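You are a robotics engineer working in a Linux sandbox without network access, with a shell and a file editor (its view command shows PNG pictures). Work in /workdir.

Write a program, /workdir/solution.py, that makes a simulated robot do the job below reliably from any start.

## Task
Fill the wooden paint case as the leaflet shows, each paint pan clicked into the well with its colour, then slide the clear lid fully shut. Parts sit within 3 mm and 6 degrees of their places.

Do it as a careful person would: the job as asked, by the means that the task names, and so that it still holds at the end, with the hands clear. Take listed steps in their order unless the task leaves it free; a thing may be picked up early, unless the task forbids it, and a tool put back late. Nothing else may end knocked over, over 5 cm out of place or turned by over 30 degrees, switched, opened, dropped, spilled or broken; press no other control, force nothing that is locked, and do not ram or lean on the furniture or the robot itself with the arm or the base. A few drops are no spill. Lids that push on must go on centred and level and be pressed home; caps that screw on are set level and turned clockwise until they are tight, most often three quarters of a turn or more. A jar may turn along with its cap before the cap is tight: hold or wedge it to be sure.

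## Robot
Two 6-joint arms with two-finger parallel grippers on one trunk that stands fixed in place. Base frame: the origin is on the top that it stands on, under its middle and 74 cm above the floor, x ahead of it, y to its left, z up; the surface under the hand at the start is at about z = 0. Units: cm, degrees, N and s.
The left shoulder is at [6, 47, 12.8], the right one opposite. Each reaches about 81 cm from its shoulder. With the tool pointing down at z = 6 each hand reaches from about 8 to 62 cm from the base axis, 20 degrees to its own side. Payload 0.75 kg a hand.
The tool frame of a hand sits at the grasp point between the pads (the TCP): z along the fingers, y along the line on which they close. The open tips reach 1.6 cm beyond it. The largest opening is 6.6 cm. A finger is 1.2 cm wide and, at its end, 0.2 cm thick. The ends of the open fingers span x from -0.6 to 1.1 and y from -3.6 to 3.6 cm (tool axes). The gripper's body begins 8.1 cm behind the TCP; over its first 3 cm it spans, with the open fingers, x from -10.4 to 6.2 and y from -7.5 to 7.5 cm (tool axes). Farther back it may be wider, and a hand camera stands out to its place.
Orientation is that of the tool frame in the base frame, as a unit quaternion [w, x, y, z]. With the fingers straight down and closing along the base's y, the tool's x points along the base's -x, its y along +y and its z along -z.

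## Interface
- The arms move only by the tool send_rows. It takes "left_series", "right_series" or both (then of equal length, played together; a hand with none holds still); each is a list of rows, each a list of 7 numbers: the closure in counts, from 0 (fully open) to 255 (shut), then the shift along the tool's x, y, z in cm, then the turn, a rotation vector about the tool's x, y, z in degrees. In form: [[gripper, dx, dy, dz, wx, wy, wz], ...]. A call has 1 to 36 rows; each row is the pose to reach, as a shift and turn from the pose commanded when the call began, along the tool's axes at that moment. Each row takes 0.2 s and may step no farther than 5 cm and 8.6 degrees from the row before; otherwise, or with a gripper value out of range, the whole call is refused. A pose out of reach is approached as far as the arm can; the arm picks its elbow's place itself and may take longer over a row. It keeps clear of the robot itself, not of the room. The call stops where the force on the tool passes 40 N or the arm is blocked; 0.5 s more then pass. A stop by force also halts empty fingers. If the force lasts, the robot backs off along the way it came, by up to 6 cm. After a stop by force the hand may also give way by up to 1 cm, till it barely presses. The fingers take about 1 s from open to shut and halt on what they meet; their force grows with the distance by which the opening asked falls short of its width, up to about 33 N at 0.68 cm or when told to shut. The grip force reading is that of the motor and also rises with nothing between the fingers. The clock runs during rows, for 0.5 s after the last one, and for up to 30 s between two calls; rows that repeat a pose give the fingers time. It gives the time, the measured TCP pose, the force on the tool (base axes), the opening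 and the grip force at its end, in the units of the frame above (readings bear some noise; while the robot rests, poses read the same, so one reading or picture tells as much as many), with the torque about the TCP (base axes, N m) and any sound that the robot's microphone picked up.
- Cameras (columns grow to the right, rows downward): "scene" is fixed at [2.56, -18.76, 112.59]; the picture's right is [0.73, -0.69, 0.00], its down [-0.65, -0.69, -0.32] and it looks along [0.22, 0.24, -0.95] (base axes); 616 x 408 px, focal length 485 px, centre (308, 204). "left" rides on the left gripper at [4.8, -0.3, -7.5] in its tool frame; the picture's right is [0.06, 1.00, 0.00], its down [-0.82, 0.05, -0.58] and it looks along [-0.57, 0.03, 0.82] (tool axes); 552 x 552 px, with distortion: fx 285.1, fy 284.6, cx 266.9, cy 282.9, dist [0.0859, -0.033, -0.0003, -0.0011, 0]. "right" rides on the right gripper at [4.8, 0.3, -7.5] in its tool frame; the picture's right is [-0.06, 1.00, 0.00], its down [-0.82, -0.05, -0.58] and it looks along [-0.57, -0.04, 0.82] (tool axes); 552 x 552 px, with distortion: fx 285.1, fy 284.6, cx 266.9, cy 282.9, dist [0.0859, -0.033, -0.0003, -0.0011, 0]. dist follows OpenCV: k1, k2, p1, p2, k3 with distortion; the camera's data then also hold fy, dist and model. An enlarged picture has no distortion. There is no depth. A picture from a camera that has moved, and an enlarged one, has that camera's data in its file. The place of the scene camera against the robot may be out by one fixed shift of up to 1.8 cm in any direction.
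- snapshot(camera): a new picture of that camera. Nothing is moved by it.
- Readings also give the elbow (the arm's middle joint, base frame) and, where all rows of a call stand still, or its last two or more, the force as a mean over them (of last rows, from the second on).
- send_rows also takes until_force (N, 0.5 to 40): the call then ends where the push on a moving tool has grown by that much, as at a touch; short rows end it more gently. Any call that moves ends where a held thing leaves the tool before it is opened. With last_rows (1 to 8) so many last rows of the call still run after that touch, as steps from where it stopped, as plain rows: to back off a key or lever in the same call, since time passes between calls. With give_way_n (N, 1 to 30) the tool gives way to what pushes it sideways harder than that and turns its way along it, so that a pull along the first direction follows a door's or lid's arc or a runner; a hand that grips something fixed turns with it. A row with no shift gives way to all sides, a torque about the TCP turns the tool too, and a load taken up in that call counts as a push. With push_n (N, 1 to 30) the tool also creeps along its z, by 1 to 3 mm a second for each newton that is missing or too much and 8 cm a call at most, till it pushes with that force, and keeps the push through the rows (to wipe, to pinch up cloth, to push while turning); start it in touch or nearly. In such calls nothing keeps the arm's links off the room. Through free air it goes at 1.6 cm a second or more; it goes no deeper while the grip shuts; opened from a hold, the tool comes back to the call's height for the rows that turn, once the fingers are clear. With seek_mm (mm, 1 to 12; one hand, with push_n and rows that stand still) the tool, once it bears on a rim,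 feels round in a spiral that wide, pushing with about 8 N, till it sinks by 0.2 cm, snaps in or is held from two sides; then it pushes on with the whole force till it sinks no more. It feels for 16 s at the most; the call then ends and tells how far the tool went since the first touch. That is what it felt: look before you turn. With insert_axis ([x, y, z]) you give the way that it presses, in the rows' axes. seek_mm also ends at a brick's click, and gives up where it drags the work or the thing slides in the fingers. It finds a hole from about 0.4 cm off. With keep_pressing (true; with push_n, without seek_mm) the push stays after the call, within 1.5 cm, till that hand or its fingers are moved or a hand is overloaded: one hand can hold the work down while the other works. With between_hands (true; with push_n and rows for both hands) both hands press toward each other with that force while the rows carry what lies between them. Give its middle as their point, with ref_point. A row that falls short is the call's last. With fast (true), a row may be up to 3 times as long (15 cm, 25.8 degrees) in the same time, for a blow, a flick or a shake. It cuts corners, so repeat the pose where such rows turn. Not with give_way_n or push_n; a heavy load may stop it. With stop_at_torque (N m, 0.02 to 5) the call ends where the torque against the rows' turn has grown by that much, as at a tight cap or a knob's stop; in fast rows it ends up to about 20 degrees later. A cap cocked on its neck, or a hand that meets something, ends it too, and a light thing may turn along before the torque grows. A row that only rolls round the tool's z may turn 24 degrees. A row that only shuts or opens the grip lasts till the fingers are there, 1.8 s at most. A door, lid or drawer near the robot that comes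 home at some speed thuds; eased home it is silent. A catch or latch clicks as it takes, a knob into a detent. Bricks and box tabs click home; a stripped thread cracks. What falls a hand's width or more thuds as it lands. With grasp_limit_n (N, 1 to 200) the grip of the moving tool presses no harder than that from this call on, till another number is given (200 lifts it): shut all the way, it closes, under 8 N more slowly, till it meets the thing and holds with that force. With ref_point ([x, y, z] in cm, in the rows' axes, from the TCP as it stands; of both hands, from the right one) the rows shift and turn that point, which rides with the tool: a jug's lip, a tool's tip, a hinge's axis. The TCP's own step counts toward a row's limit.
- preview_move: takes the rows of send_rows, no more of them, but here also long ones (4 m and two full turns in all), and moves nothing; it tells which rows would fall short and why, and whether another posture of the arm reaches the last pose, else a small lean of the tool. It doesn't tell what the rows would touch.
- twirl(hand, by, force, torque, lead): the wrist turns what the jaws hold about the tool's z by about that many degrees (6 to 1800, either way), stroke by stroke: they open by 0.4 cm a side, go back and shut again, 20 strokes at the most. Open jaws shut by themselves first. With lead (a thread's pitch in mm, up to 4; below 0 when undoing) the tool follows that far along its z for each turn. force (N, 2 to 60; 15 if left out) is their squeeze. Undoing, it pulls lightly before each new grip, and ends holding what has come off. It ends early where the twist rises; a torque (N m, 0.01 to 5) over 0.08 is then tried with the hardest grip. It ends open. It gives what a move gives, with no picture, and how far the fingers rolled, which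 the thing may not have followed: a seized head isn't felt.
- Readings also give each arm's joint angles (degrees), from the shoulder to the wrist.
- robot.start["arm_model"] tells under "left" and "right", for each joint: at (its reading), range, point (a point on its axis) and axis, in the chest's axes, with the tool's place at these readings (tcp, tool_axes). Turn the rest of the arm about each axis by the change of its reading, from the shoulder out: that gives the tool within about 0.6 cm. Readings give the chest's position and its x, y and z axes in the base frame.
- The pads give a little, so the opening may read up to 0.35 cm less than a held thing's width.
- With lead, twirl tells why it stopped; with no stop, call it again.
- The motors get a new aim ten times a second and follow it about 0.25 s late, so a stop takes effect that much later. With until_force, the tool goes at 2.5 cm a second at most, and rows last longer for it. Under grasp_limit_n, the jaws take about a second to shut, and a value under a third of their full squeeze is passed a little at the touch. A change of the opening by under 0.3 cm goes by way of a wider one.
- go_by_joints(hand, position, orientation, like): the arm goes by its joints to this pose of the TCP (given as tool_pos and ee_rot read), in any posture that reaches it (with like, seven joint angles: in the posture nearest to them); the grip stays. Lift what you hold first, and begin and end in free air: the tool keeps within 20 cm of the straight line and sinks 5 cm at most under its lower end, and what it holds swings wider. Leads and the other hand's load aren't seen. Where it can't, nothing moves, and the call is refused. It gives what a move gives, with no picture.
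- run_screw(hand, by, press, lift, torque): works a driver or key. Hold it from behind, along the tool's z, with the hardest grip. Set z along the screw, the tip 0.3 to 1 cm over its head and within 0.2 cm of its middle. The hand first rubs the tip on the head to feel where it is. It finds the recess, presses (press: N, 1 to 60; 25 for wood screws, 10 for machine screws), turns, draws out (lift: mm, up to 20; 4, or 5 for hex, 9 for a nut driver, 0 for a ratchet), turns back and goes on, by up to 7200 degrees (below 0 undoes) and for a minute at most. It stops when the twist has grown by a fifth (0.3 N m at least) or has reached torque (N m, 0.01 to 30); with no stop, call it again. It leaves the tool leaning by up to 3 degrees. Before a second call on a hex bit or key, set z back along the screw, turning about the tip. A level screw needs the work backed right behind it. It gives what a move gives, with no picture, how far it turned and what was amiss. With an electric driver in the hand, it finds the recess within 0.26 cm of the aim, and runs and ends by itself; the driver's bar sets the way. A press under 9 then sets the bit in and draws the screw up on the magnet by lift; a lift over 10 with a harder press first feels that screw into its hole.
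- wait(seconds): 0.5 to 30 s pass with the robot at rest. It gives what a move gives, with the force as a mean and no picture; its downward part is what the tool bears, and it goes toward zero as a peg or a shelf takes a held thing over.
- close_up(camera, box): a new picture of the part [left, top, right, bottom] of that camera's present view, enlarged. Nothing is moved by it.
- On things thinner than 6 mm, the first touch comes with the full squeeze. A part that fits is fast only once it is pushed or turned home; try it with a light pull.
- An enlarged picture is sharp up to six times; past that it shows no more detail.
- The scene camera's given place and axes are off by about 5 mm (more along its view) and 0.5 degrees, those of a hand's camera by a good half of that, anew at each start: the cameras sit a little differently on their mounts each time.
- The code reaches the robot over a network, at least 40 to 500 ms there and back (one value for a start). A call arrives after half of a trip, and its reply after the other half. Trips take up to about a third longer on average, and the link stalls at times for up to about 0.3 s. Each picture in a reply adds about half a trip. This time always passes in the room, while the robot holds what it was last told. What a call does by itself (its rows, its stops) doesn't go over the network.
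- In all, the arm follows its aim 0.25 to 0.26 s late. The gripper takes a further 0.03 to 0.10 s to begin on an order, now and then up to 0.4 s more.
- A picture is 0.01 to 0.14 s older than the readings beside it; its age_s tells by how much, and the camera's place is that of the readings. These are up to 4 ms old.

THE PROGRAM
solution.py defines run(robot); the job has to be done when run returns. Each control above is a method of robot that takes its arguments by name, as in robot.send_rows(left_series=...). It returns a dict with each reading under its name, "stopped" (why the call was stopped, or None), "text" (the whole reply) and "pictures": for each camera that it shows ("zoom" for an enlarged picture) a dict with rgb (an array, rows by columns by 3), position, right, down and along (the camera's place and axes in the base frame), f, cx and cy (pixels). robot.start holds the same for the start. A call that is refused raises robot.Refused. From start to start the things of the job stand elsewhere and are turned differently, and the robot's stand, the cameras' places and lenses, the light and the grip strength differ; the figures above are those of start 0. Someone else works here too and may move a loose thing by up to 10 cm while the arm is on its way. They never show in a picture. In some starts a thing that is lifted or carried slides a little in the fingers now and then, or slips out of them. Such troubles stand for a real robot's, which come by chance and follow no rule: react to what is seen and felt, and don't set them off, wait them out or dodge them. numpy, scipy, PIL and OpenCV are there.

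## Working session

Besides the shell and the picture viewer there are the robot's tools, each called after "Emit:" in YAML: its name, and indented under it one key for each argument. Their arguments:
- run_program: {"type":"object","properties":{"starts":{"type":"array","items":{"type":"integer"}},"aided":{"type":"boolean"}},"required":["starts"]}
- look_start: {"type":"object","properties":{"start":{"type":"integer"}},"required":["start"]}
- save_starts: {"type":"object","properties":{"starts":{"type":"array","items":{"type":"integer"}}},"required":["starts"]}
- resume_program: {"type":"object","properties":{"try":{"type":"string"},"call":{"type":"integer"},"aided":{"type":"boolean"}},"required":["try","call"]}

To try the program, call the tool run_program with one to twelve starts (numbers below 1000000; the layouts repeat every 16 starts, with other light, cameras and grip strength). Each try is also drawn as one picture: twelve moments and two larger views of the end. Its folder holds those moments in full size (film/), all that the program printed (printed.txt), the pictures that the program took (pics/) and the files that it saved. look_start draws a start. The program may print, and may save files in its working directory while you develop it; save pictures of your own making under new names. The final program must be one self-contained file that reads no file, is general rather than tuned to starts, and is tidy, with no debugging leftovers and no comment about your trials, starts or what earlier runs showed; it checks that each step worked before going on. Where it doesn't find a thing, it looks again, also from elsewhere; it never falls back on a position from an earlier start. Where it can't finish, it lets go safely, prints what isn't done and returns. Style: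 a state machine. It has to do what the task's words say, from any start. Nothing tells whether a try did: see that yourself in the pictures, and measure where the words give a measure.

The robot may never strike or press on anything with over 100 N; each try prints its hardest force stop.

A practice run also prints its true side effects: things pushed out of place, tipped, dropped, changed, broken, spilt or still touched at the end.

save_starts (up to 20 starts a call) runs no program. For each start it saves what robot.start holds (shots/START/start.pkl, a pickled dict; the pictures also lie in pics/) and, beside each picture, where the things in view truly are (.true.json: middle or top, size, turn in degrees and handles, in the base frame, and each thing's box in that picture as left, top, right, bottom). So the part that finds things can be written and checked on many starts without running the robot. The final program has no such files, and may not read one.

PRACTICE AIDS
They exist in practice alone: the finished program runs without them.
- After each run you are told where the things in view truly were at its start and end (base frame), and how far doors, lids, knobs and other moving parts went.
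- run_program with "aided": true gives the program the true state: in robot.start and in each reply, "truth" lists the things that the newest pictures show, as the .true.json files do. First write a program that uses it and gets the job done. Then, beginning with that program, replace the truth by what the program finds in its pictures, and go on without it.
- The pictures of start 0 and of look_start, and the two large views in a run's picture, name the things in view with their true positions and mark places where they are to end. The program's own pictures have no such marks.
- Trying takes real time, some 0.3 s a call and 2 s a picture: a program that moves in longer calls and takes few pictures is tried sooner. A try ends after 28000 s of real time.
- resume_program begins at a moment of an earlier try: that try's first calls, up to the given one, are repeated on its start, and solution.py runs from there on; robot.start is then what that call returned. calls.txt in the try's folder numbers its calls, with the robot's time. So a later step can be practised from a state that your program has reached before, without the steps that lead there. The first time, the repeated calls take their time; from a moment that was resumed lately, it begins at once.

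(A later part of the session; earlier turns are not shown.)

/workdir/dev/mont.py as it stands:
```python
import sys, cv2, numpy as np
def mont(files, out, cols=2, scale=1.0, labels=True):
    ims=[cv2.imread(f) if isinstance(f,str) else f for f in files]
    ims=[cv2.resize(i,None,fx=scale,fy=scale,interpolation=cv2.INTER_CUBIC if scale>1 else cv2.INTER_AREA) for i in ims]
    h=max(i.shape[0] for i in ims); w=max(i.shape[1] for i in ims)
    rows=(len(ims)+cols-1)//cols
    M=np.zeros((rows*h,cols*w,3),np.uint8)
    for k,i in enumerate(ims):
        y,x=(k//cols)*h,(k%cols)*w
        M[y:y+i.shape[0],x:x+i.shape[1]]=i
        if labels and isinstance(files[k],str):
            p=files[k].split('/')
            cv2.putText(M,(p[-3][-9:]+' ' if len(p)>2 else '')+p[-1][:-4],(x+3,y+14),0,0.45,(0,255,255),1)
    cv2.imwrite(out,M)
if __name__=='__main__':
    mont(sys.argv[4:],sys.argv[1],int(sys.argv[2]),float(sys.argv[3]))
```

```bash
cd /workdir; head -32 runs/003_start7/printed.txt | cut -c1-700; python3 - <<'E'
import json,pickle
for s in range(16):
    d=pickle.load(open(f'shots/{s}/start.pkl','rb'))
    print(s, d['left_ee_rot'], d['right_ee_rot'], d['left_joint angles'], d['right_joint angles'])
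E
```

```text
left rows 8 real 1.0 t 2.2 cmd [25. 35. 25.] err [ 0.17 -0.01  0.18] [-0.25 -0.05  0.2 ] F [6.8, -3.7, 5.8] w 6.6 None []
time_s: 2.2
left_tool_pos: [25.17, 34.99, 25.18]
left_ee_rot: [0.001, 0.257, 0.966, -0.002]
left_ft_force: [6.8, -3.7, 5.8]
left_wrist_torque: [0.0, 0.22, 0.0]
left_width: 6.6
left_grip_force: 0.1
left_joint angles: [31.9, -25.1, 0.0, 110.1, 0.2, 94.9, 2.0]
left_elbow: [-0.07, 51.03, 42.36]
right_tool_pos: [34.01, -9.07, 21.74]
right_ee_rot: [-0.006, -0.002, 1.0, -0.007]
right_ft_force: [1.6, 3.1, 2.2]
right_wrist_torque: [-0.36, 0.12, -0.06]
right_width: 6.6
right_grip_force: 0.2
right_joint angles: [53.5, 24.4, 0.0, 57.9, 0.1, 98.8, 53.2]
right_elbow: [16.58, -32.79, 37.68]
left joints allow a turn about the tool's z of: [170.0, -170.0]
chest position: [0.0, 0.02, 12.8]
chest axes: [[1.0, 0.0, 0.0], [0.0, 1.0, 0.0], [0.0, 0.0, 1.0]] ['stopped', 'text', 'time_s', 'left_tool_pos', 'left_ee_rot', 'left_ft_force', 'left_wrist_torque', 'left_width', 'left_grip_force', 'left_joint angles', 'left_elbow', 'right_tool_pos', 'right_ee_rot', 'right_ft_force', 'right_wrist_torque', 'right_width', 'right_grip_force', 'right_joint angles', 'right_elbow', "left joints allow a turn about the tool's z of", 'chest position', 'chest axes', 'pictures']
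{'stopped': None, 'text': 'left hand would fall short: row 2 (row 2: the arm is stretched; short by 31.1 cm and 0.0 degrees; no clear posture reaches the last pose from here)', 'left hand would fall short': 'row 2 (row 2: the arm is stretched; short by 31.1 cm and 0.0 degrees; no clear posture reaches the last pose from here)', 'pictures': {}}
right rows 7 real 1.1 t 4.4 cmd [22.  2. 16.] err [-0.02 -0.13  0.04] [-0.36 -0.64 -0.07] F [-9.4, -21.0, -6.8] w 6.6 None []
snap 1.0 taken ['stopped', 'text', 'taken', 'pictures']
snap 0.7 1.62 times; it has an f, cx and cy of its own ['stopped', 'text', '1.62 times; it has an f, cx and cy of its own', 'pictures']
right rows 14 real 0.8 t 6.5 cmd [24.  2. 14.] err [-1.1  -0.23  1.43] [  2.57  -2.71 -55.69] F [-2.4, -3.7, -0.3] w 6.6 None []
snap 0.9 taken ['stopped', 'text', 'taken', 'pictures']
snap 0.6 1.62 times; it has an f, cx and cy of its own ['stopped', 'text', '1.62 times; it has an f, cx and cy of its own', 'pictures']
right rows 7 real 1.1 t 9.2 cmd [ 24. -12.   8.] err [-12.29   6.1   -0.05] [  2.03  -3.17 -55.35] F [-0.6, 13.4, -1.7] w 6.6 None []
snap 0.8 taken ['stopped', 'text', 'taken', 'pictures']
snap 0.6 1.62 times; it has an f, cx and cy of its own ['stopped', 'text', '1.62 times; it has an f, cx and cy of its own', 'pictures']
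right rows 4 real 0.6 t 10.9 cmd [ 24. -14.   6.] err [-13.88   7.11   1.02] [  3.1   -2.38 -55.61] F [0.7, 2.2, 4.9] w 6.6 None []
0 [-0.004, 0.0, 1.0, 0.004] [-0.008, 0.0, 1.0, -0.001] [35.4, -16.0, 0.0, 83.1, -0.1, 113.6, 35.3] [0.1, -3.7, 0.0, 99.2, -0.1, 85.5, 0.0]
1 [-0.006, 0.002, 1.0, 0.004] [-0.004, -0.001, 1.0, -0.007] [33.0, 7.6, 0.0, 82.0, 0.0, 91.2, 32.8] [55.6, 37.7, 0.0, 35.0, 0.0, 108.3, 55.4]
2 [-0.006, 0.0, 1.0, 0.004] [-0.008, 0.0, 1.0, 0.0] [25.9, -13.3, 0.0, 98.7, 0.0, 95.4, 25.9] [0.1, -3.8, 0.0, 99.2, 0.0, 85.5, 0.1]
3 [-0.004, 0.003, 1.0, 0.006] [-0.004, -0.002, 1.0, -0.007] [50.6, 11.0, 0.0, 65.0, 0.0, 104.8, 50.3] [61.9, 25.6, 0.0, 55.9, 0.0, 99.5, 61.6]
4 [-0.005, 0.003, 1.0, 0.005] [-0.004, -0.002, 1.0, -0.006] [50.9, 10.4, 0.0, 78.5, 0.1, 92.0, 50.5] [53.2, 22.7, 0.0, 60.4, 0.0, 97.8, 52.9]
5 [-0.007, 0.002, 1.0, 0.004] [-0.005, -0.003, 1.0, -0.006] [27.9, 1.8, 0.0, 81.5, 0.0, 97.6, 27.7] [53.0, 22.7, 0.0, 55.6, 0.0, 102.6, 52.6]
6 [-0.004, 0.003, 1.0, 0.006] [-0.005, -0.002, 1.0, -0.007] [51.0, 10.7, 0.0, 78.0, -0.1, 92.2, 50.7] [53.9, 27.0, 0.0, 53.7, 0.1, 100.3, 53.7]
7 [-0.004, 0.002, 1.0, 0.004] [-0.005, -0.003, 1.0, -0.006] [50.1, 6.6, 0.0, 74.1, 0.0, 100.0, 49.8] [53.5, 24.3, 0.0, 57.9, 0.1, 98.7, 53.2]
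8 [-0.006, 0.0, 1.0, 0.003] [-0.004, -0.002, 1.0, -0.008] [19.3, 0.4, 0.0, 80.8, -0.1, 99.6, 19.2] [63.3, 35.5, 0.0, 39.2, 0.1, 106.3, 63.1]
9 [-0.007, 0.001, 1.0, 0.002] [-0.005, -0.003, 1.0, -0.007] [14.4, -3.1, 0.0, 84.1, 0.0, 99.9, 14.2] [54.8, 31.9, 0.0, 45.5, 0.1, 103.6, 54.5]
10 [-0.005, 0.001, 1.0, 0.004] [-0.003, -0.001, 1.0, -0.007] [37.3, -7.3, 0.0, 91.3, 0.0, 96.7, 37.1] [61.4, 25.6, 0.0, 45.6, 0.0, 109.7, 61.3]
11 [-0.006, 0.002, 1.0, 0.004] [-0.004, -0.001, 1.0, -0.007] [34.4, -0.3, 0.0, 86.3, 0.0, 94.8, 34.2] [55.9, 39.3, 0.0, 32.3, 0.0, 109.2, 55.7]
12 [-0.004, 0.002, 1.0, 0.005] [-0.004, -0.002, 1.0, -0.006] [50.5, 8.3, 0.0, 77.0, 0.0, 95.5, 50.2] [51.3, 12.7, 0.0, 75.3, 0.0, 92.9, 51.0]
13 [-0.004, 0.001, 1.0, 0.005] [-0.005, -0.003, 1.0, -0.008] [49.1, -0.4, 0.0, 72.7, 0.0, 108.5, 48.9] [56.0, 40.7, 0.0, 29.7, 0.0, 110.7, 55.7]
14 [-0.005, 0.003, 1.0, 0.006] [-0.005, -0.003, 1.0, -0.006] [53.2, 23.0, 0.0, 60.0, 0.1, 97.9, 52.9] [51.1, 11.5, 0.0, 76.8, 0.0, 92.5, 50.8]
15 [-0.004, 0.001, 1.0, 0.005] [-0.004, -0.002, 1.0, -0.008] [49.2, -1.0, 0.0, 80.0, 0.0, 101.8, 49.1] [63.4, 36.2, 0.0, 38.0, 0.1, 106.8, 63.2]
```

```bash
cd /workdir; head -12 runs/003_start7/calls.txt | cut -c1-400; ls runs/003_start7 runs/003_start7/pics | tr '\n' ' '; python3 dev/mont.py tmp/a.png 3 1 $(ls runs/003_start7/pics/0*.png | sed -n '4,9p')
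```

```text
1 2.2 s send_rows
2 2.3 s preview_move
3 4.4 s send_rows
4 4.5 s snapshot
5 4.7 s close_up
6 6.5 s send_rows
7 6.6 s snapshot
8 6.8 s close_up
9 9.2 s send_rows
10 9.3 s snapshot
11 9.4 s close_up
12 10.9 s send_rows
runs/003_start7: calls.txt film film.png log.pkl pics printed.txt solution.py  runs/003_start7/pics: 000_left.json 000_left.png 000_right.json 000_right.png 000_scene.json 000_scene.png 004_right.json 004_right.png 005_zoom.json 005_zoom.png 008_right.json 008_right.png 009_zoom.json 009_zoom.png 011_right.json 011_right.png 012_zoom.json 012_zoom.png 014_right.json 014_right.png 015_zoom.json 015_zoom.png 016_zoom.json 016_zoom.png 020_right.json 020_right.png 021_zoom.json 021_zoom.png 024_right.json 024_right.png 025_zoom.json 025_zoom.png 028_right.json 028_right.png 029_zoom.json 029_zoom.png 032_right.json 032_right.png 034_right.json 034_right.png 036_right.json 036_right.png 
```

View /workdir/tmp/a.png

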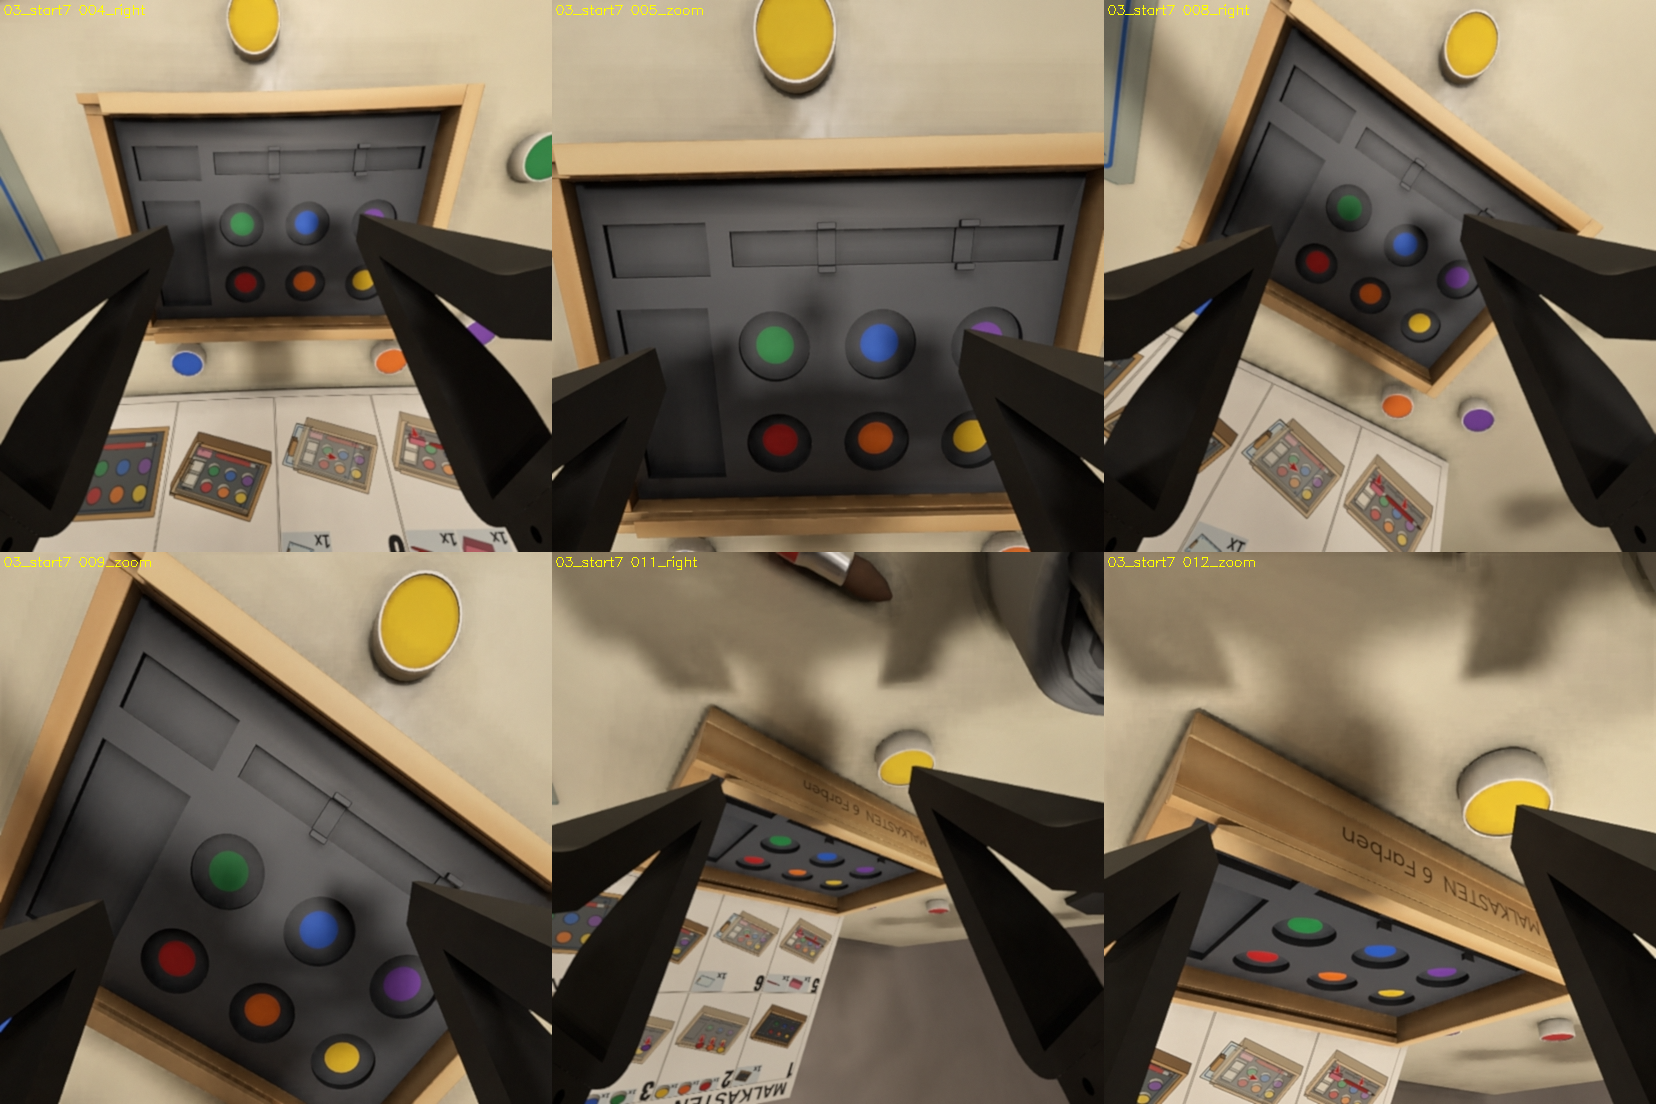

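```bash
cd /workdir; cat > dev/ex0.py <<'E'
import numpy as np, cv2, pickle, time
from scipy.spatial.transform import Rotation as Rot
np.set_printoptions(suppress=True,linewidth=200)
def pose(R,p):
    T=np.eye(4); T[:3,:3]=R; T[:3,3]=p; return T
def rv(v): return Rot.from_rotvec(np.radians(v)).as_matrix()
def rvec(R): return np.degrees(Rot.from_matrix(R).as_rotvec())
DOWN=np.diag([-1.,1,-1])
def down(p,yaw=0,pitch=0):
    return pose(rv([0,0,yaw])@rv([0,-pitch,0])@DOWN,p)
inv=np.linalg.inv
KNOWN=('time_s','left_','right_','chest','left joints allow','right joints allow')
class Arm:
    def __init__(s,robot,side):
        s.robot=robot; s.side=side; s.r=robot.start; s.grip=0; s.cmd=s.T().copy()
    def T(s):
        q=s.r[s.side+'_ee_rot']
        return pose(Rot.from_quat([*q[1:],q[0]]).as_matrix(),s.r[s.side+'_tool_pos'])
    def go(s,T,grip=None,step=3,ang=7,hold=1,**kw):
        if grip is not None: s.grip=grip
        D=inv(s.cmd)@T; w=rvec(D[:3,:3])
        n=int(max(1,np.ceil(np.linalg.norm(D[:3,3])/step),np.ceil(np.linalg.norm(w)/ang)))
        if n+hold>36:
            s.go(s.cmd@pose(rv(w/2),D[:3,3]/2),None,step,ang,0,**kw); return s.go(T,None,step,ang,hold,**kw)
        rows=[[s.grip,*(D[:3,3]*k/n),*(w*k/n)] for k in list(range(1,n+1))+[n]*hold]
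        t=time.time()
        s.r=s.robot.send_rows(**{s.side+'_series':[[float(x) for x in r] for r in rows]},**kw)
        s.cmd=T.copy()
        M=s.T()
        extra=[l for l in s.r['text'].split('\n') if not l.startswith(KNOWN)]
        print(s.side[0],len(rows),'t',s.r['time_s'],'cmd',T[:3,3].round(2),'err',(M[:3,3]-T[:3,3]).round(2),rvec(M[:3,:3]@T[:3,:3].T).round(1),'F',s.r[s.side+'_ft_force'],'w',s.r[s.side+'_width'],s.r['stopped'] or '',extra or '')
        if s.r['stopped'] or np.linalg.norm(M[:3,3]-T[:3,3])>2 or np.linalg.norm(rvec(M[:3,:3]@T[:3,:3].T))>4: s.cmd=M
        return s.r
E
cat dev/ex0.py > solution.py; cat >> solution.py <<'E'
def run(robot):
    L=Arm(robot,'left'); R=Arm(robot,'right')
    log=[]
    def snap(a,box=None):
        r=robot.snapshot(camera=a.side) if box is None else robot.close_up(camera=a.side,box=box)
        log.append((a.side,a.T(),a.r[a.side+'_joint angles'],r['pictures']))
    r=L.go(down([25,35,25],-30))
    R.go(down([22,2,16],0,-15))
    R.go(down([24,2,14],90,-20))
    R.go(down([24,2,14],60,0)); snap(R)
    R.go(down([24,2,14],90,0)); snap(R); snap(R,[100,0,450,350])
    R.go(down([24,-10,8],90,10)); snap(R); snap(R,[100,50,450,400])
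    R.go(down([24,-13,5],90,40)); snap(R); snap(R,[0,50,250,300]); snap(R,[300,50,550,300])
    R.go(down([17,-11,7],90,30)); snap(R); snap(R,[150,100,350,300])
    R.go(down([31,-11,7],90,30)); snap(R); snap(R,[150,100,350,300])
    R.go(down([24,-8,12],90,0))
    R.go(down([20,-6,8],30,0)); snap(R); snap(R,[130,50,380,300])
    R.go(down([18,6,8],30,0)); snap(R); snap(R,[130,50,380,300])
    R.go(down([22,4,8],90,0)); snap(R); snap(R,[130,50,380,300])
    R.go(down([24,4,10],180,0)); snap(R); snap(R,[130,50,380,300])
    R.go(down([24,-4,8],180,0)); snap(R); snap(R,[130,50,380,300])
    R.go(down([25,-14,10],90,0)); snap(R)
    R.go(down([25,-20,6],90,0)); snap(R)
    R.go(down([25,-27,16],90,-20)); snap(R)
    R.go(down([25,-34,25],0,-30)); snap(R)
    # response to small steps
    T=down([35,-5,12],55,0); R.go(T)
    for d in ([.1,0,0],[-.1,0,0],[0,.1,0],[0,-.1,0],[0,0,-.2],[0,0,.2]):
        for k in range(5):
            T=T.copy(); T[:3,3]+=d; R.go(T,hold=0)
    pickle.dump(log,open('log.pkl','wb'))
E
```

```text
(no output)
```

Emit:
run_program:
  starts: [7]

```text
start 7: the program ran to its end; ended at 54 s after 76 calls; force stops 0; side effects: none; picture: runs/004_start7/film.png
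truly, at the start (base frame, cm): wooden paint case middle [24.0, 4.0, 2.2], turned -90.0 degrees; mixing palette middle [-1.0, -22.0, 0.8], turned 11.0 degrees; paint brush middle [8.4, -10.8, 0.6], turned -78.0 degrees; eraser middle [1.5, -31.7, 0.8], turned -7.0 degrees; clear sliding lid middle [25.3, -25.3, 1.1], turned -83.0 degrees; yellow paint pan middle [11.6, 2.7, 0.8], turned 32.0 degrees; orange paint pan middle [37.3, 15.1, 0.8], turned -83.0 degrees; red paint pan middle [28.6, 32.0, 0.8], turned 147.0 degrees; purple paint pan middle [34.1, 22.4, 0.8], turned -63.0 degrees; blue paint pan middle [37.1, -4.8, 0.8], turned 93.0 degrees; green paint pan middle [19.5, 22.8, 0.8], turned 103.0 degrees; leaflet middle [51.3, 3.8, 13.3], turned -89.0 degrees; taped stock carton middle [53.5, -45.0, 6.5], turned -88.0 degrees
truly, at the end (base frame, cm): wooden paint case middle [24.0, 4.0, 2.2], turned -90.0 degrees; mixing palette middle [-1.0, -22.0, 0.8], turned 11.0 degrees; paint brush middle [8.4, -10.8, 0.6], turned -78.0 degrees; eraser middle [1.5, -31.7, 0.8], turned -7.0 degrees; clear sliding lid middle [25.3, -25.3, 1.1], turned -83.0 degrees; yellow paint pan middle [11.6, 2.7, 0.8], turned 32.0 degrees; orange paint pan middle [37.3, 15.1, 0.8], turned -83.0 degrees; red paint pan middle [28.6, 32.0, 0.8], turned 147.0 degrees; purple paint pan middle [34.1, 22.4, 0.8], turned -63.0 degrees; blue paint pan middle [37.1, -4.8, 0.8], turned 93.0 degrees; green paint pan middle [19.5, 22.8, 0.8], turned 103.0 degrees; leaflet middle [51.3, 3.8, 13.3], turned -89.0 degrees
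 5.0 degrees)', 'stops so far: 1']
r 4 t 46.6 cmd [35.  -5.  11.6] err [-5.13  5.13  2.62] [-8.9  6.6 19.8] F [-5.1, -10.7, -6.8] w 6.6  ['right hand out of reach, approached as far as the arm can: row 1 (row 1: joint 3, 5 at its end (1 is at the shoulder); short by 1.8 cm and 5.0 degrees)', 'stops so far: 1']
r 4 t 47.8 cmd [35.  -5.  11.4] err [-4.83  4.96  3.11] [-8.6  6.6 18.9] F [4.6, 8.7, 5.0] w 6.6  ['right hand out of reach, approached as far as the arm can: row 1 (row 1: joint 3, 5 at its end (1 is at the shoulder); short by 1.7 cm and 5.0 degrees)', 'stops so far: 1']
r 4 t 48.7 cmd [35.  -5.  11.2] err [-4.64  4.88  3.51] [-8.3  6.3 18.3] F [2.8, 4.8, 4.0] w 6.6  ['right hand out of reach, approached as far as the arm can: row 1 (row 1: joint 3, 5 at its end (1 is at the shoulder); short by 1.8 cm and 5.0 degrees)', 'stops so far: 1']
r 4 t 49.5 cmd [35. -5. 11.] err [-4.41  4.77  3.39] [-8.6  6.6 17.5] F [-5.5, -10.3, -4.5] w 6.6  ['right hand out of reach, approached as far as the arm can: row 1 (row 1: joint 3, 5 at its end (1 is at the shoulder); short by 1.8 cm and 5.0 degrees)', 'stops so far: 1']
r 3 t 50.3 cmd [35.  -5.  11.2] err [-4.25  4.67  3.29] [-8.6  6.6 16.9] F [6.1, 11.0, 5.3] w 6.6  ['right hand out of reach, approached as far as the arm can: row 1 (row 1: joint 3, 5 at its end (1 is at the shoulder); short by 2.1 cm and 6.0 degrees)', 'stops so far: 1']
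r 3 t 51.1 cmd [35.  -5.  11.4] err [-4.21  4.63  3.45] [-8.2  6.3 16.7] F [7.4, 13.7, 9.6] w 6.6  ['right hand out of reach, approached as far as the arm can: row 1 (row 1: joint 3, 5 at its end (1 is at the shoulder); short by 2.2 cm and 6.0 degrees)', 'stops so far: 1']
r 3 t 51.9 cmd [35.  -5.  11.6] err [-4.01  4.56  2.97] [-8.4  6.4 16.6] F [-4.6, -8.1, -3.8] w 6.6  ['right hand out of reach, approached as far as the arm can: row 1 (row 1: joint 3, 5 at its end (1 is at the shoulder); short by 2.3 cm and 6.0 degrees)', 'stops so far: 1']
r 3 t 52.7 cmd [35.  -5.  11.8] err [-3.97  4.54  3.05] [-8.   6.1 15.8] F [7.7, 15.5, 9.9] w 6.6  ['right hand out of reach, approached as far as the arm can: row 1 (row 1: joint 3, 5 at its end (1 is at the shoulder); short by 2.2 cm and 6.0 degrees)', 'stops so far: 1']
r 3 t 53.6 cmd [35. -5. 12.] err [-3.84  4.46  2.84] [-8.1  5.9 15.6] F [3.5, 5.7, 4.3] w 6.6  ['right hand out of reach, approached as far as the arm can: row 1 (row 1: joint 3, 5 at its end (1 is at the shoulder); short by 2.1 cm and 6.0 degrees)', 'stops so far: 1']
```

```bash
cd /workdir; D=$(ls -d runs/* | tail -1); cut -c1-330 $D/printed.txt; ls $D/pics/*.png | xargs -n1 basename | tr '\n' ' '
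```

```text
l 8 t 2.2 cmd [25. 35. 25.] err [ 0.32 -0.08  0.18] [-0.4 -0.   0.2] F [6.9, -4.9, 4.2] w 6.6  
r 7 t 4.2 cmd [22.  2. 16.] err [-0.05 -0.12  0.13] [ 0.  -0.6  0. ] F [-9.0, -20.1, -6.4] w 6.6  
r 14 t 6.0 cmd [24.  2. 14.] err [-1.11 -0.21  1.39] [  2.5  -2.6 -55.8] F [-1.2, -3.6, 1.5] w 6.6  ['right hand out of reach, approached as far as the arm can: row 6 (row 6: joint 5 at its end (1 is at the shoulder); short by 0.3 cm and 7.0 degrees)']
r 6 t 7.8 cmd [24.  2. 14.] err [0.14 0.35 0.9 ] [-10.1   4.1   0.2] F [5.5, 13.9, 8.5] w 6.6  
r 6 t 9.8 cmd [24.  2. 14.] err [0.1  0.36 0.91] [-10.6   2.5  -4.9] F [3.6, 10.9, 7.3] w 6.6  
r 6 t 12.5 cmd [ 24. -10.   8.] err [ 0.03 12.39  6.33] [-21.2   3.4   0.2] F [-5.1, -13.2, -8.3] w 6.6 stopped in row 6 (right hand): the arm was blocked; the commanded pose is now the measured one ['stops so far: 1', 'stopped in row 6 (right hand): the arm was blocked; the commanded pose is now the measured one']
r 9 t 13.6 cmd [ 24. -13.   5.] err [ 0.03 15.39  9.7 ] [-50.6   3.3   1. ] F [3.7, 11.6, 5.7] w 6.6  ['right hand out of reach, approached as far as the arm can: row 1 (row 1: joint 3, 5 at its end (1 is at the shoulder); short by 2.3 cm and 6.0 degrees)', 'stops so far: 1']
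r 7 t 15.0 cmd [ 17. -11.   7.] err [ 7.03 13.39  7.72] [-40.6   3.3   0.7] F [4.0, 10.7, 3.7] w 6.6  ['right hand out of reach, approached as far as the arm can: row 1 (row 1: joint 3, 5 at its end (1 is at the shoulder); short by 2.7 cm and 7.0 degrees)', 'stops so far: 1']
r 7 t 16.1 cmd [ 31. -11.   7.] err [-6.97 13.39  7.74] [-40.6   3.1   0.8] F [3.8, 9.7, 4.9] w 6.6  ['right hand out of reach, approached as far as the arm can: row 1 (row 1: joint 3, 5 at its end (1 is at the shoulder); short by 2.8 cm and 7.0 degrees)', 'stops so far: 1']
r 5 t 17.3 cmd [24. -8. 12.] err [ 0.03 10.39  2.75] [-10.6   3.2  -0.1] F [4.2, 9.0, 4.3] w 6.6  ['right hand out of reach, approached as far as the arm can: row 1 (row 1: joint 3, 5 at its end (1 is at the shoulder); short by 2.7 cm and 3.0 degrees)', 'stops so far: 1']
r 10 t 18.1 cmd [20. -6.  8.] err [4.02 8.41 6.77] [-7.8  8.3 59.6] F [2.8, 8.6, 3.8] w 6.6  ['right hand out of reach, approached as far as the arm can: row 1 (row 1: joint 3, 5 at its end (1 is at the shoulder); short by 1.3 cm and 7.0 degrees)', 'stops so far: 1']
r 10 t 19.2 cmd [18.  6.  8.] err [ 5.88 -3.31  6.41] [-7.7  8.1 56.5] F [3.6, 12.4, 4.6] w 6.6  ['right hand out of reach, approached as far as the arm can: row 1 (row 1: joint 3, 5 at its end (1 is at the shoulder); short by 0.7 cm and 3.0 degrees)', 'stops so far: 1']
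r 4 t 20.4 cmd [22.  4.  8.] err [ 1.86 -1.29  6.49] [-10.1   3.1  -3.3] F [4.3, 12.2, 6.4] w 6.6  ['right hand out of reach, approached as far as the arm can: row 1 (row 1: joint 3, 5 at its end (1 is at the shoulder); short by 2.2 cm and 4.0 degrees)', 'stops so far: 1']
r 15 t 21.7 cmd [24.  4. 10.] err [-0.32 -1.26  4.45] [-10.6  -5.4 -86.5] F [5.1, 13.9, 7.9] w 6.6  ['right hand out of reach, approached as far as the arm can: row 2 (row 2: joint 3, 5 at its end (1 is at the shoulder); short by 0.7 cm and 7.0 degrees)', 'stops so far: 1']
r 14 t 22.9 cmd [24. -4.  8.] err [-0.27  6.71  6.43] [-10.6  -5.5 -85.1] F [-3.2, -9.4, -3.5] w 6.6  ['right hand out of reach, approached as far as the arm can: row 1 (row 1: joint 3, 5 at its end (1 is at the shoulder); short by 0.7 cm and 5.0 degrees)', 'stops so far: 1']
r 7 t 24.0 cmd [ 25. -14.  10.] err [-1.28 16.71  4.42] [-10.4   3.2   4.6] F [-2.1, -8.9, -3.8] w 6.6  ['right hand out of reach, approached as far as the arm can: row 1 (row 1: joint 3, 5 at its end (1 is at the shoulder); short by 2.8 cm and 2.0 degrees)', 'stops so far: 1']
r 10 t 25.0 cmd [ 25. -20.   6.] err [-1.23 22.78  7.4 ] [-11.5   3.7   4.8] F [-5.8, -15.2, -10.9] w 6.6  ['right hand out of reach, approached as far as the arm can: row 1 (row 1: joint 3, 5 at its end (1 is at the shoulder); short by 2.7 cm and 1.0 degrees)', 'stops so far: 1']
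r 11 t 26.0 cmd [ 25. -27.  16.] err [-1.26 29.74 -2.22] [8.9 4.3 4.1] F [2.3, 8.8, 1.0] w 6.6  ['right hand out of reach, approached as far as the arm can: row 1 (row 1: joint 3, 5 at its end (1 is at the shoulder); short by 2.8 cm and 1.0 degrees)', 'stops so far: 1']
r 15 t 27.0 cmd [ 25. -34.  25.] err [ -1.24  36.81 -10.8 ] [ 18.9 -12.   92.9] F [5.1, 11.6, 5.1] w 6.6  ['right hand out of reach, approached as far as the arm can: row 1 (row 1: joint 3, 5 at its end (1 is at the shoulder); short by 2.8 cm and 7.0 degrees)', 'stops so far: 1']
r 7 t 27.9 cmd [35. -5. 12.] err [-10.99   7.67   2.67] [-8.8  6.  38.6] F [6.3, 16.5, 9.3] w 6.6  ['right hand out of reach, approached as far as the arm can: row 1 (row 1: joint 3, 5 at its end (1 is at the shoulder); short by 2.0 cm and 6.0 degrees)', 'stops so far: 1']
r 6 t 28.8 cmd [35.1 -5.  12. ] err [-10.62   7.46   2.71] [-8.8  6.  37.3] F [4.8, 15.8, 9.1] w 6.6  ['right hand out of reach, approached as far as the arm can: row 1 (row 1: joint 3, 5 at its end (1 is at the shoulder); short by 2.0 cm and 6.0 degrees)', 'stops so far: 1']
r 6 t 29.6 cmd [35.2 -5.  12. ] err [-10.29   7.3    2.67] [-8.9  5.9 36.2] F [3.9, 11.0, 7.5] w 6.6  ['right hand out of reach, approached as far as the arm can: row 1 (row 1: joint 3, 5 at its end (1 is at the shoulder); short by 2.0 cm and 5.0 degrees)', 'stops so far: 1']
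r 6 t 30.4 cmd [35.3 -5.  12. ] err [-10.15   7.22   2.66] [-8.7  6.  35.3] F [4.2, 11.5, 6.8] w 6.6  ['right hand out of reach, approached as far as the arm can: row 1 (row 1: joint 3, 5 at its end (1 is at the shoulder); short by 1.8 cm and 5.0 degrees)', 'stops so far: 1']
r 6 t 31.3 cmd [35.4 -5.  12. ] err [-9.85  7.04  2.71] [-8.7  6.  34.1] F [5.1, 13.2, 7.9] w 6.6  ['right hand out of reach, approached as far as the arm can: row 1 (row 1: joint 3, 5 at its end (1 is at the shoulder); short by 1.8 cm and 5.0 degrees)', 'stops so far: 1']
r 6 t 32.1 cmd [35.5 -5.  12. ] err [-9.6   6.89  2.66] [-8.8  6.  32.8] F [6.3, 16.6, 9.4] w 6.6  ['right hand out of reach, approached as far as the arm can: row 1 (row 1: joint 3, 5 at its end (1 is at the shoulder); short by 1.7 cm and 5.0 degrees)', 'stops so far: 1']
r 5 t 32.9 cmd [35.4 -5.  12. ] err [-9.27  6.83  2.55] [-8.9  6.  32.1] F [-1.3, -3.1, 0.4] w 6.6  ['right hand out of reach, approached as far as the arm can: row 1 (row 1: joint 3, 5 at its end (1 is at the shoulder); short by 2.1 cm and 6.0 degrees)', 'stops so far: 1']
r 5 t 34.0 cmd [35.3 -5.  12. ] err [-8.92  6.7   2.55] [-8.7  6.4 31.3] F [3.8, 11.3, 6.3] w 6.6  ['right hand out of reach, approached as far as the arm can: row 1 (row 1: joint 3, 5 at its end (1 is at the shoulder); short by 2.2 cm and 6.0 degrees)', 'stops so far: 1']
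r 5 t 34.8 cmd [35.2 -5.  12. ] err [-8.56  6.56  2.46] [-8.9  6.5 30.6] F [-4.2, -9.4, -2.3] w 6.6  ['right hand out of reach, approached as far as the arm can: row 1 (row 1: joint 3, 5 at its end (1 is at the shoulder); short by 2.0 cm and 6.0 degrees)', 'stops so far: 1']
r 5 t 35.8 cmd [35.1 -5.  12. ] err [-8.28  6.54  2.61] [-8.6  6.2 29.8] F [-3.6, -7.5, -0.9] w 6.6  ['right hand out of reach, approached as far as the arm can: row 1 (row 1: joint 3, 5 at its end (1 is at the shoulder); short by 1.9 cm and 6.0 degrees)', 'stops so far: 1']
r 5 t 36.6 cmd [35. -5. 12.] err [-7.88  6.45  2.01] [-9.2  6.7 29. ] F [-2.3, -5.1, -4.2] w 6.6  ['right hand out of reach, approached as far as the arm can: row 1 (row 1: joint 3, 5 at its end (1 is at the shoulder); short by 1.9 cm and 6.0 degrees)', 'stops so far: 1']
r 5 t 37.4 cmd [35.  -4.9 12. ] err [-7.53  6.21  2.  ] [-9.1  6.9 27.8] F [2.3, 6.5, 0.9] w 6.6  ['right hand out of reach, approached as far as the arm can: row 1 (row 1: joint 3, 5 at its end (1 is at the shoulder); short by 1.6 cm and 5.0 degrees)', 'stops so far: 1']
r 5 t 38.2 cmd [35.  -4.8 12. ] err [-7.45  5.99  2.76] [-8.4  6.2 27.2] F [-0.6, -0.8, 1.8] w 6.6  ['right hand out of reach, approached as far as the arm can: row 1 (row 1: joint 3, 5 at its end (1 is at the shoulder); short by 1.8 cm and 5.0 degrees)', 'stops so far: 1']
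r 5 t 39.0 cmd [35.  -4.7 12. ] err [-6.96  5.71  2.51] [-8.6  6.3 25.9] F [-4.7, -8.8, -4.2] w 6.6  ['right hand out of reach, approached as far as the arm can: row 1 (row 1: joint 3, 5 at its end (1 is at the shoulder); short by 1.6 cm and 5.0 degrees)', 'stops so far: 1']
r 5 t 40.0 cmd [35.  -4.6 12. ] err [-6.82  5.55  2.79] [-8.3  6.1 25.3] F [2.2, 5.4, 5.1] w 6.6  ['right hand out of reach, approached as far as the arm can: row 1 (row 1: joint 3, 5 at its end (1 is at the shoulder); short by 1.6 cm and 5.0 degrees)', 'stops so far: 1']
r 4 t 40.8 cmd [35.  -4.5 12. ] err [-6.49  5.3   2.82] [-8.3  6.1 24.5] F [6.7, 15.2, 9.8] w 6.6  ['right hand out of reach, approached as far as the arm can: row 1 (row 1: joint 3, 5 at its end (1 is at the shoulder); short by 1.9 cm and 6.0 degrees)', 'stops so far: 1']
r 4 t 41.6 cmd [35.  -4.6 12. ] err [-6.28  5.27  2.85] [-8.3  6.1 23.7] F [0.2, -0.4, 1.9] w 6.6  ['right hand out of reach, approached as far as the arm can: row 1 (row 1: joint 3, 5 at its end (1 is at the shoulder); short by 2.3 cm and 6.0 degrees)', 'stops so far: 1']
r 4 t 42.4 cmd [35.  -4.7 12. ] err [-6.03  5.3   2.83] [-8.2  6.2 23. ] F [4.1, 9.3, 6.3] w 6.6  ['right hand out of reach, approached as far as the arm can: row 1 (row 1: joint 3, 5 at its end (1 is at the shoulder); short by 1.9 cm and 6.0 degrees)', 'stops so far: 1']
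r 4 t 43.3 cmd [35.  -4.8 12. ] err [-5.83  5.24  2.8 ] [-8.3  6.1 22.1] F [3.8, 8.7, 6.7] w 6.6  ['right hand out of reach, approached as far as the arm can: row 1 (row 1: joint 3, 5 at its end (1 is at the shoulder); short by 1.9 cm and 6.0 degrees)', 'stops so far: 1']
r 4 t 44.2 cmd [35.  -4.9 12. ] err [-5.58  5.22  2.79] [-8.2  6.3 21.3] F [-1.9, -3.6, 0.6] w 6.6  ['right hand out of reach, approached as far as the arm can: row 1 (row 1: joint 3, 5 at its end (1 is at the shoulder); short by 1.9 cm and 5.0 degrees)', 'stops so far: 1']
r 4 t 45.0 cmd [35. -5. 12.] err [-5.49  5.28  2.82] [-8.2  6.3 21.1] F [6.7, 15.7, 8.9] w 6.6  ['right hand out of reach, approached as far as the arm can: row 1 (row 1: joint 3, 5 at its end (1 is at the shoulder); short by 1.9 cm and 5.0 degrees)', 'stops so far: 1']
r 4 t 45.8 cmd [35.  -5.  11.8] err [-5.23  5.15  3.  ] [-8.2  6.3 20.3] F [-2.3, -2.8, 1.2] w 6.6  ['right hand out of reach, approached as far as the arm can: row 1 (row 1: joint 3, 5 at its end (1 is at the shoulder); short by 1.9 cm and 5.0 degrees)', 'stops so far: 1']
r 4 t 46.6 cmd [35.  -5.  11.6] err [-5.13  5.13  2.62] [-8.9  6.6 19.8] F [-5.1, -10.7, -6.8] w 6.6  ['right hand out of reach, approached as far as the arm can: row 1 (row 1: joint 3, 5 at its end (1 is at the shoulder); short by 1.8 cm and 5.0 degrees)', 'stops so far: 1']
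r 4 t 47.8 cmd [35.  -5.  11.4] err [-4.83  4.96  3.11] [-8.6  6.6 18.9] F [4.6, 8.7, 5.0] w 6.6  ['right hand out of reach, approached as far as the arm can: row 1 (row 1: joint 3, 5 at its end (1 is at the shoulder); short by 1.7 cm and 5.0 degrees)', 'stops so far: 1']
r 4 t 48.7 cmd [35.  -5.  11.2] err [-4.64  4.88  3.51] [-8.3  6.3 18.3] F [2.8, 4.8, 4.0] w 6.6  ['right hand out of reach, approached as far as the arm can: row 1 (row 1: joint 3, 5 at its end (1 is at the shoulder); short by 1.8 cm and 5.0 degrees)', 'stops so far: 1']
r 4 t 49.5 cmd [35. -5. 11.] err [-4.41  4.77  3.39] [-8.6  6.6 17.5] F [-5.5, -10.3, -4.5] w 6.6  ['right hand out of reach, approached as far as the arm can: row 1 (row 1: joint 3, 5 at its end (1 is at the shoulder); short by 1.8 cm and 5.0 degrees)', 'stops so far: 1']
r 3 t 50.3 cmd [35.  -5.  11.2] err [-4.25  4.67  3.29] [-8.6  6.6 16.9] F [6.1, 11.0, 5.3] w 6.6  ['right hand out of reach, approached as far as the arm can: row 1 (row 1: joint 3, 5 at its end (1 is at the shoulder); short by 2.1 cm and 6.0 degrees)', 'stops so far: 1']
r 3 t 51.1 cmd [35.  -5.  11.4] err [-4.21  4.63  3.45] [-8.2  6.3 16.7] F [7.4, 13.7, 9.6] w 6.6  ['right hand out of reach, approached as far as the arm can: row 1 (row 1: joint 3, 5 at its end (1 is at the shoulder); short by 2.2 cm and 6.0 degrees)', 'stops so far: 1']
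r 3 t 51.9 cmd [35.  -5.  11.6] err [-4.01  4.56  2.97] [-8.4  6.4 16.6] F [-4.6, -8.1, -3.8] w 6.6  ['right hand out of reach, approached as far as the arm can: row 1 (row 1: joint 3, 5 at its end (1 is at the shoulder); short by 2.3 cm and 6.0 degrees)', 'stops so far: 1']
r 3 t 52.7 cmd [35.  -5.  11.8] err [-3.97  4.54  3.05] [-8.   6.1 15.8] F [7.7, 15.5, 9.9] w 6.6  ['right hand out of reach, approached as far as the arm can: row 1 (row 1: joint 3, 5 at its end (1 is at the shoulder); short by 2.2 cm and 6.0 degrees)', 'stops so far: 1']
r 3 t 53.6 cmd [35. -5. 12.] err [-3.84  4.46  2.84] [-8.1  5.9 15.6] F [3.5, 5.7, 4.3] w 6.6  ['right hand out of reach, approached as far as the arm can: row 1 (row 1: joint 3, 5 at its end (1 is at the shoulder); short by 2.1 cm and 6.0 degrees)', 'stops so far: 1']
000_left.png 000_right.png 000_scene.png 006_right.png 008_right.png 009_zoom.png 012_right.png 013_zoom.png 015_right.png 016_zoom.png 017_zoom.png 019_right.png 020_zoom.png 022_right.png 023_zoom.png 027_right.png 028_zoom.png 030_right.png 031_zoom.png 033_right.png 034_zoom.png 036_right.png 037_zoom.png 039_right.png 040_zoom.png 043_right.png 045_right.png 047_right.png 049_right.png 
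```

```bash
cd /workdir
cat > dev/ex0.py <<'E'
import numpy as np, cv2, pickle, time, math
from scipy.spatial.transform import Rotation as Rot
np.set_printoptions(suppress=True,linewidth=200)
def pose(R,p):
    T=np.eye(4); T[:3,:3]=R; T[:3,3]=p; return T
def rv(v): return Rot.from_rotvec(np.radians(v)).as_matrix()
def rvec(R): return np.degrees(Rot.from_matrix(R).as_rotvec())
DOWN=np.diag([-1.,1,-1])
def down(p,yaw=0,pitch=0,roll=0):
    return pose(rv([0,0,yaw])@rv([0,-pitch,0])@rv([roll,0,0])@DOWN,p)
inv=np.linalg.inv
SH={'left':np.array([6,47,12.8]),'right':np.array([6,-47,12.8])}
L1,L2,L3,KINK=30.594,30.,19.97,11.31
A=np.array([[0,0,1.],[0,1,0],[-1,0,0]])
def ik(side,T):
    w=T[:3,3]-L3*T[:3,2]-SH[side]
    q1=math.degrees(math.atan2(w[1],w[0])); r=math.hypot(w[0],w[1]); d=math.hypot(r,w[2])
    if d>L1+L2-0.01: return None
    q4=180-math.degrees(math.acos((L1*L1+L2*L2-d*d)/(2*L1*L2)))+KINK
    q2=90-KINK-math.degrees(math.atan2(w[2],r)+math.acos((L1*L1+d*d-L2*L2)/(2*L1*d)))
    M=(rv([0,0,q1])@rv([0,q2+q4-90,0])).T@T[:3,:3]@A.T
    q6=math.degrees(math.acos(np.clip(M[0,0],-1,1))); q5=math.degrees(math.atan2(M[1,0],-M[2,0])); q7=math.degrees(math.atan2(M[0,1],M[0,2]))
    return np.array([q1,q2,q4,q5,q6,q7])
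def fk(side,q):
    R1=rv([0,0,q[0]]); e=SH[side]+R1@rv([0,q[1]+KINK,0])@[0,0,L1]
    R3=R1@rv([0,q[1]+q[2]-90,0]); w=e+R3[:,0]*L2
    R=R3@rv([q[3],0,0])@rv([0,q[4],0])@rv([q[5],0,0])@A
    return pose(R,w+L3*R[:,2])
LO=np.array([-170,-100,26,-120,10,-168]); HI=np.array([170,68,175,120,122,168])
def ok(q): return q is not None and np.all(q>=LO) and np.all(q<=HI)
KNOWN=('time_s','left_','right_','chest','left joints allow','right joints allow','stops so far')
class Arm:
    def __init__(s,robot,side):
        s.robot=robot; s.side=side; s.r=robot.start; s.grip=0; s.cmd=s.T().copy(); s.quiet=False
    def T(s):
        q=s.r[s.side+'_ee_rot']
        return pose(Rot.from_quat([*q[1:],q[0]]).as_matrix(),s.r[s.side+'_tool_pos'])
    def send(s,Ts,grip=None,**kw):
        if grip is not None: s.grip=grip
        rows=[]
        for T in Ts:
            D=inv(s.cmd)@T; rows.append([float(x) for x in (s.grip,*D[:3,3],*rvec(D[:3,:3]))])
        s.r=s.robot.send_rows(**{s.side+'_series':rows},**kw)
        s.cmd=T.copy(); M=s.T()
        extra=[l[:200] for l in s.r['text'].split('\n') if not l.startswith(KNOWN)]
        if extra or not s.quiet: print(s.side[0],len(rows),'t',s.r['time_s'],T[:3,3].round(2),'err',(M[:3,3]-T[:3,3]).round(2),rvec(M[:3,:3]@T[:3,:3].T).round(1),'F',s.r[s.side+'_ft_force'],'w',s.r[s.side+'_width'],extra or '')
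        if s.r['stopped'] or 'out of reach' in s.r['text']: s.cmd=M
        return s.r
    def go(s,T,grip=None,step=3,ang=7,hold=1,**kw):
        q0,q1=ik(s.side,s.cmd),ik(s.side,T)
        if not ok(q1): print('NOT OK',s.side,T[:3,3],q1); return None
        def at(u):
            M=fk(s.side,q0+(q1-q0)*u); M[:3,3]=s.cmd[:3,3]*(1-u)+T[:3,3]*u; return M
        n=1
        while True:
            P=[at(k/n) for k in range(n+1)]
            if all(np.linalg.norm(a[:3,3]-b[:3,3])<=step and np.linalg.norm(rvec(a[:3,:3].T@b[:3,:3]))<=ang for a,b in zip(P,P[1:])): break
            n+=1
        P=P[1:]+[T]*hold
        while P:
            k=36 if np.abs(q1-q0).max()<120 else 20
            r=s.send(P[:k],grip,**kw); P=P[k:]
            if r['stopped']: break
        return r
E
python3 - <<'E'
exec(open('dev/ex0.py').read())
d=pickle.load(open('shots/0/start.pkl','rb'))
class Rb: start=d
for side in SH:
    a=Arm(Rb,side); q=ik(side,a.T()); print(q.round(1), d[side+'_joint angles'], np.abs(fk(side,q)-a.T()).max())
for r in (45,50,55,58,62,66):
    print(r,[(p,[z for z in range(0,45,2) if ok(ik('right',down([6+r,-47,z],0,p)))][-1:]) for p in (-30,-20,-10,0,10,20,30)])
E
cat dev/ex0.py > solution.py; cat >> solution.py <<'E'
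def run(robot):
    L=Arm(robot,'left'); R=Arm(robot,'right'); R.quiet=L.quiet=True
    log=[]
    def snap(a,box=None):
        r=robot.snapshot(camera=a.side) if box is None else robot.close_up(camera=a.side,box=box)
        log.append((a.side,a.T(),a.r[a.side+'_joint angles'],r['pictures']))
    r=L.go(down([25,35,25],-30))
    R.go(down([24,0,14],90,0)); snap(R); snap(R,[100,0,450,350])
    R.go(down([24,-10,8],90,10)); snap(R); snap(R,[100,50,450,400])
    R.go(down([24,-13,5],90,40)); snap(R); snap(R,[0,50,250,300]); snap(R,[300,50,550,300])
    R.go(down([17,-10,7],90,30)); snap(R); snap(R,[150,100,350,300])
    R.go(down([31,-10,7],90,30)); snap(R); snap(R,[150,100,350,300])
    R.go(down([24,-8,12],90,0))
    R.go(down([20,-6,8],0,0)); snap(R); snap(R,[130,50,380,300])
    R.go(down([18,6,8],0,0)); snap(R); snap(R,[130,50,380,300])
    R.go(down([20,4,8],90,0)); snap(R); snap(R,[130,50,380,300])
    R.go(down([22,2,10],180,0)); snap(R); snap(R,[130,50,380,300])
    R.go(down([24,-4,8],180,0)); snap(R); snap(R,[130,50,380,300])
    R.go(down([25,-14,10],90,0)); snap(R)
    R.go(down([25,-20,6],90,0)); snap(R)
    R.go(down([25,-27,16],90,-20)); snap(R)
    R.go(down([25,-34,25],0,-30)); snap(R)
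    R.go(down([22,-30,20],0,0))
    L.go(down([24,8,12],-90,0)); snap(L)
    L.go(down([24,-2,8],-90,10)); snap(L); snap(L,[100,50,450,400])
    L.go(down([24,6,12],0,0)); snap(L)
    L.go(down([24,6,12],-180,0)); snap(L)
    L.go(down([24,6,12],90,0)); snap(L)
    L.go(down([24,16,24],-90,0)); snap(L)
    L.go(down([20,30,24],-50,0)); snap(L)
    T=down([30,-2,10],55,0); R.quiet=False; R.go(T)
    for d in ([.1,0,0],[-.1,0,0],[0,.1,0],[0,-.1,0],[0,0,-.2],[0,0,.2]):
        for k in range(4):
            T=T.copy(); T[:3,3]+=d; R.go(T,hold=0)
    pickle.dump(log,open('log.pkl','wb'))
E
```

```text
[-35.4 -16.2  83.3   0.1 113.5 -35.3] [35.4, -16.0, 0.0, 83.1, -0.1, 113.6, 35.3] 7.105427357601002e-15
[ 0.1 -3.8 99.3 -0.1 85.5  0.1] [0.1, -3.7, 0.0, 99.2, -0.1, 85.5, 0.0] 1.0658141036401503e-14
45 [(-30, [14]), (-20, [20]), (-10, [26]), (0, [32]), (10, [36]), (20, [40]), (30, [44])]
50 [(-30, []), (-20, [12]), (-10, [20]), (0, [26]), (10, [30]), (20, [34]), (30, [40])]
55 [(-30, []), (-20, []), (-10, [6]), (0, [16]), (10, [24]), (20, [28]), (30, [34])]
58 [(-30, []), (-20, []), (-10, []), (0, [8]), (10, [18]), (20, [24]), (30, [30])]
62 [(-30, []), (-20, []), (-10, []), (0, []), (10, [6]), (20, [16]), (30, [24])]
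66 [(-30, []), (-20, []), (-10, []), (0, []), (10, []), (20, [4]), (30, [16])]
```

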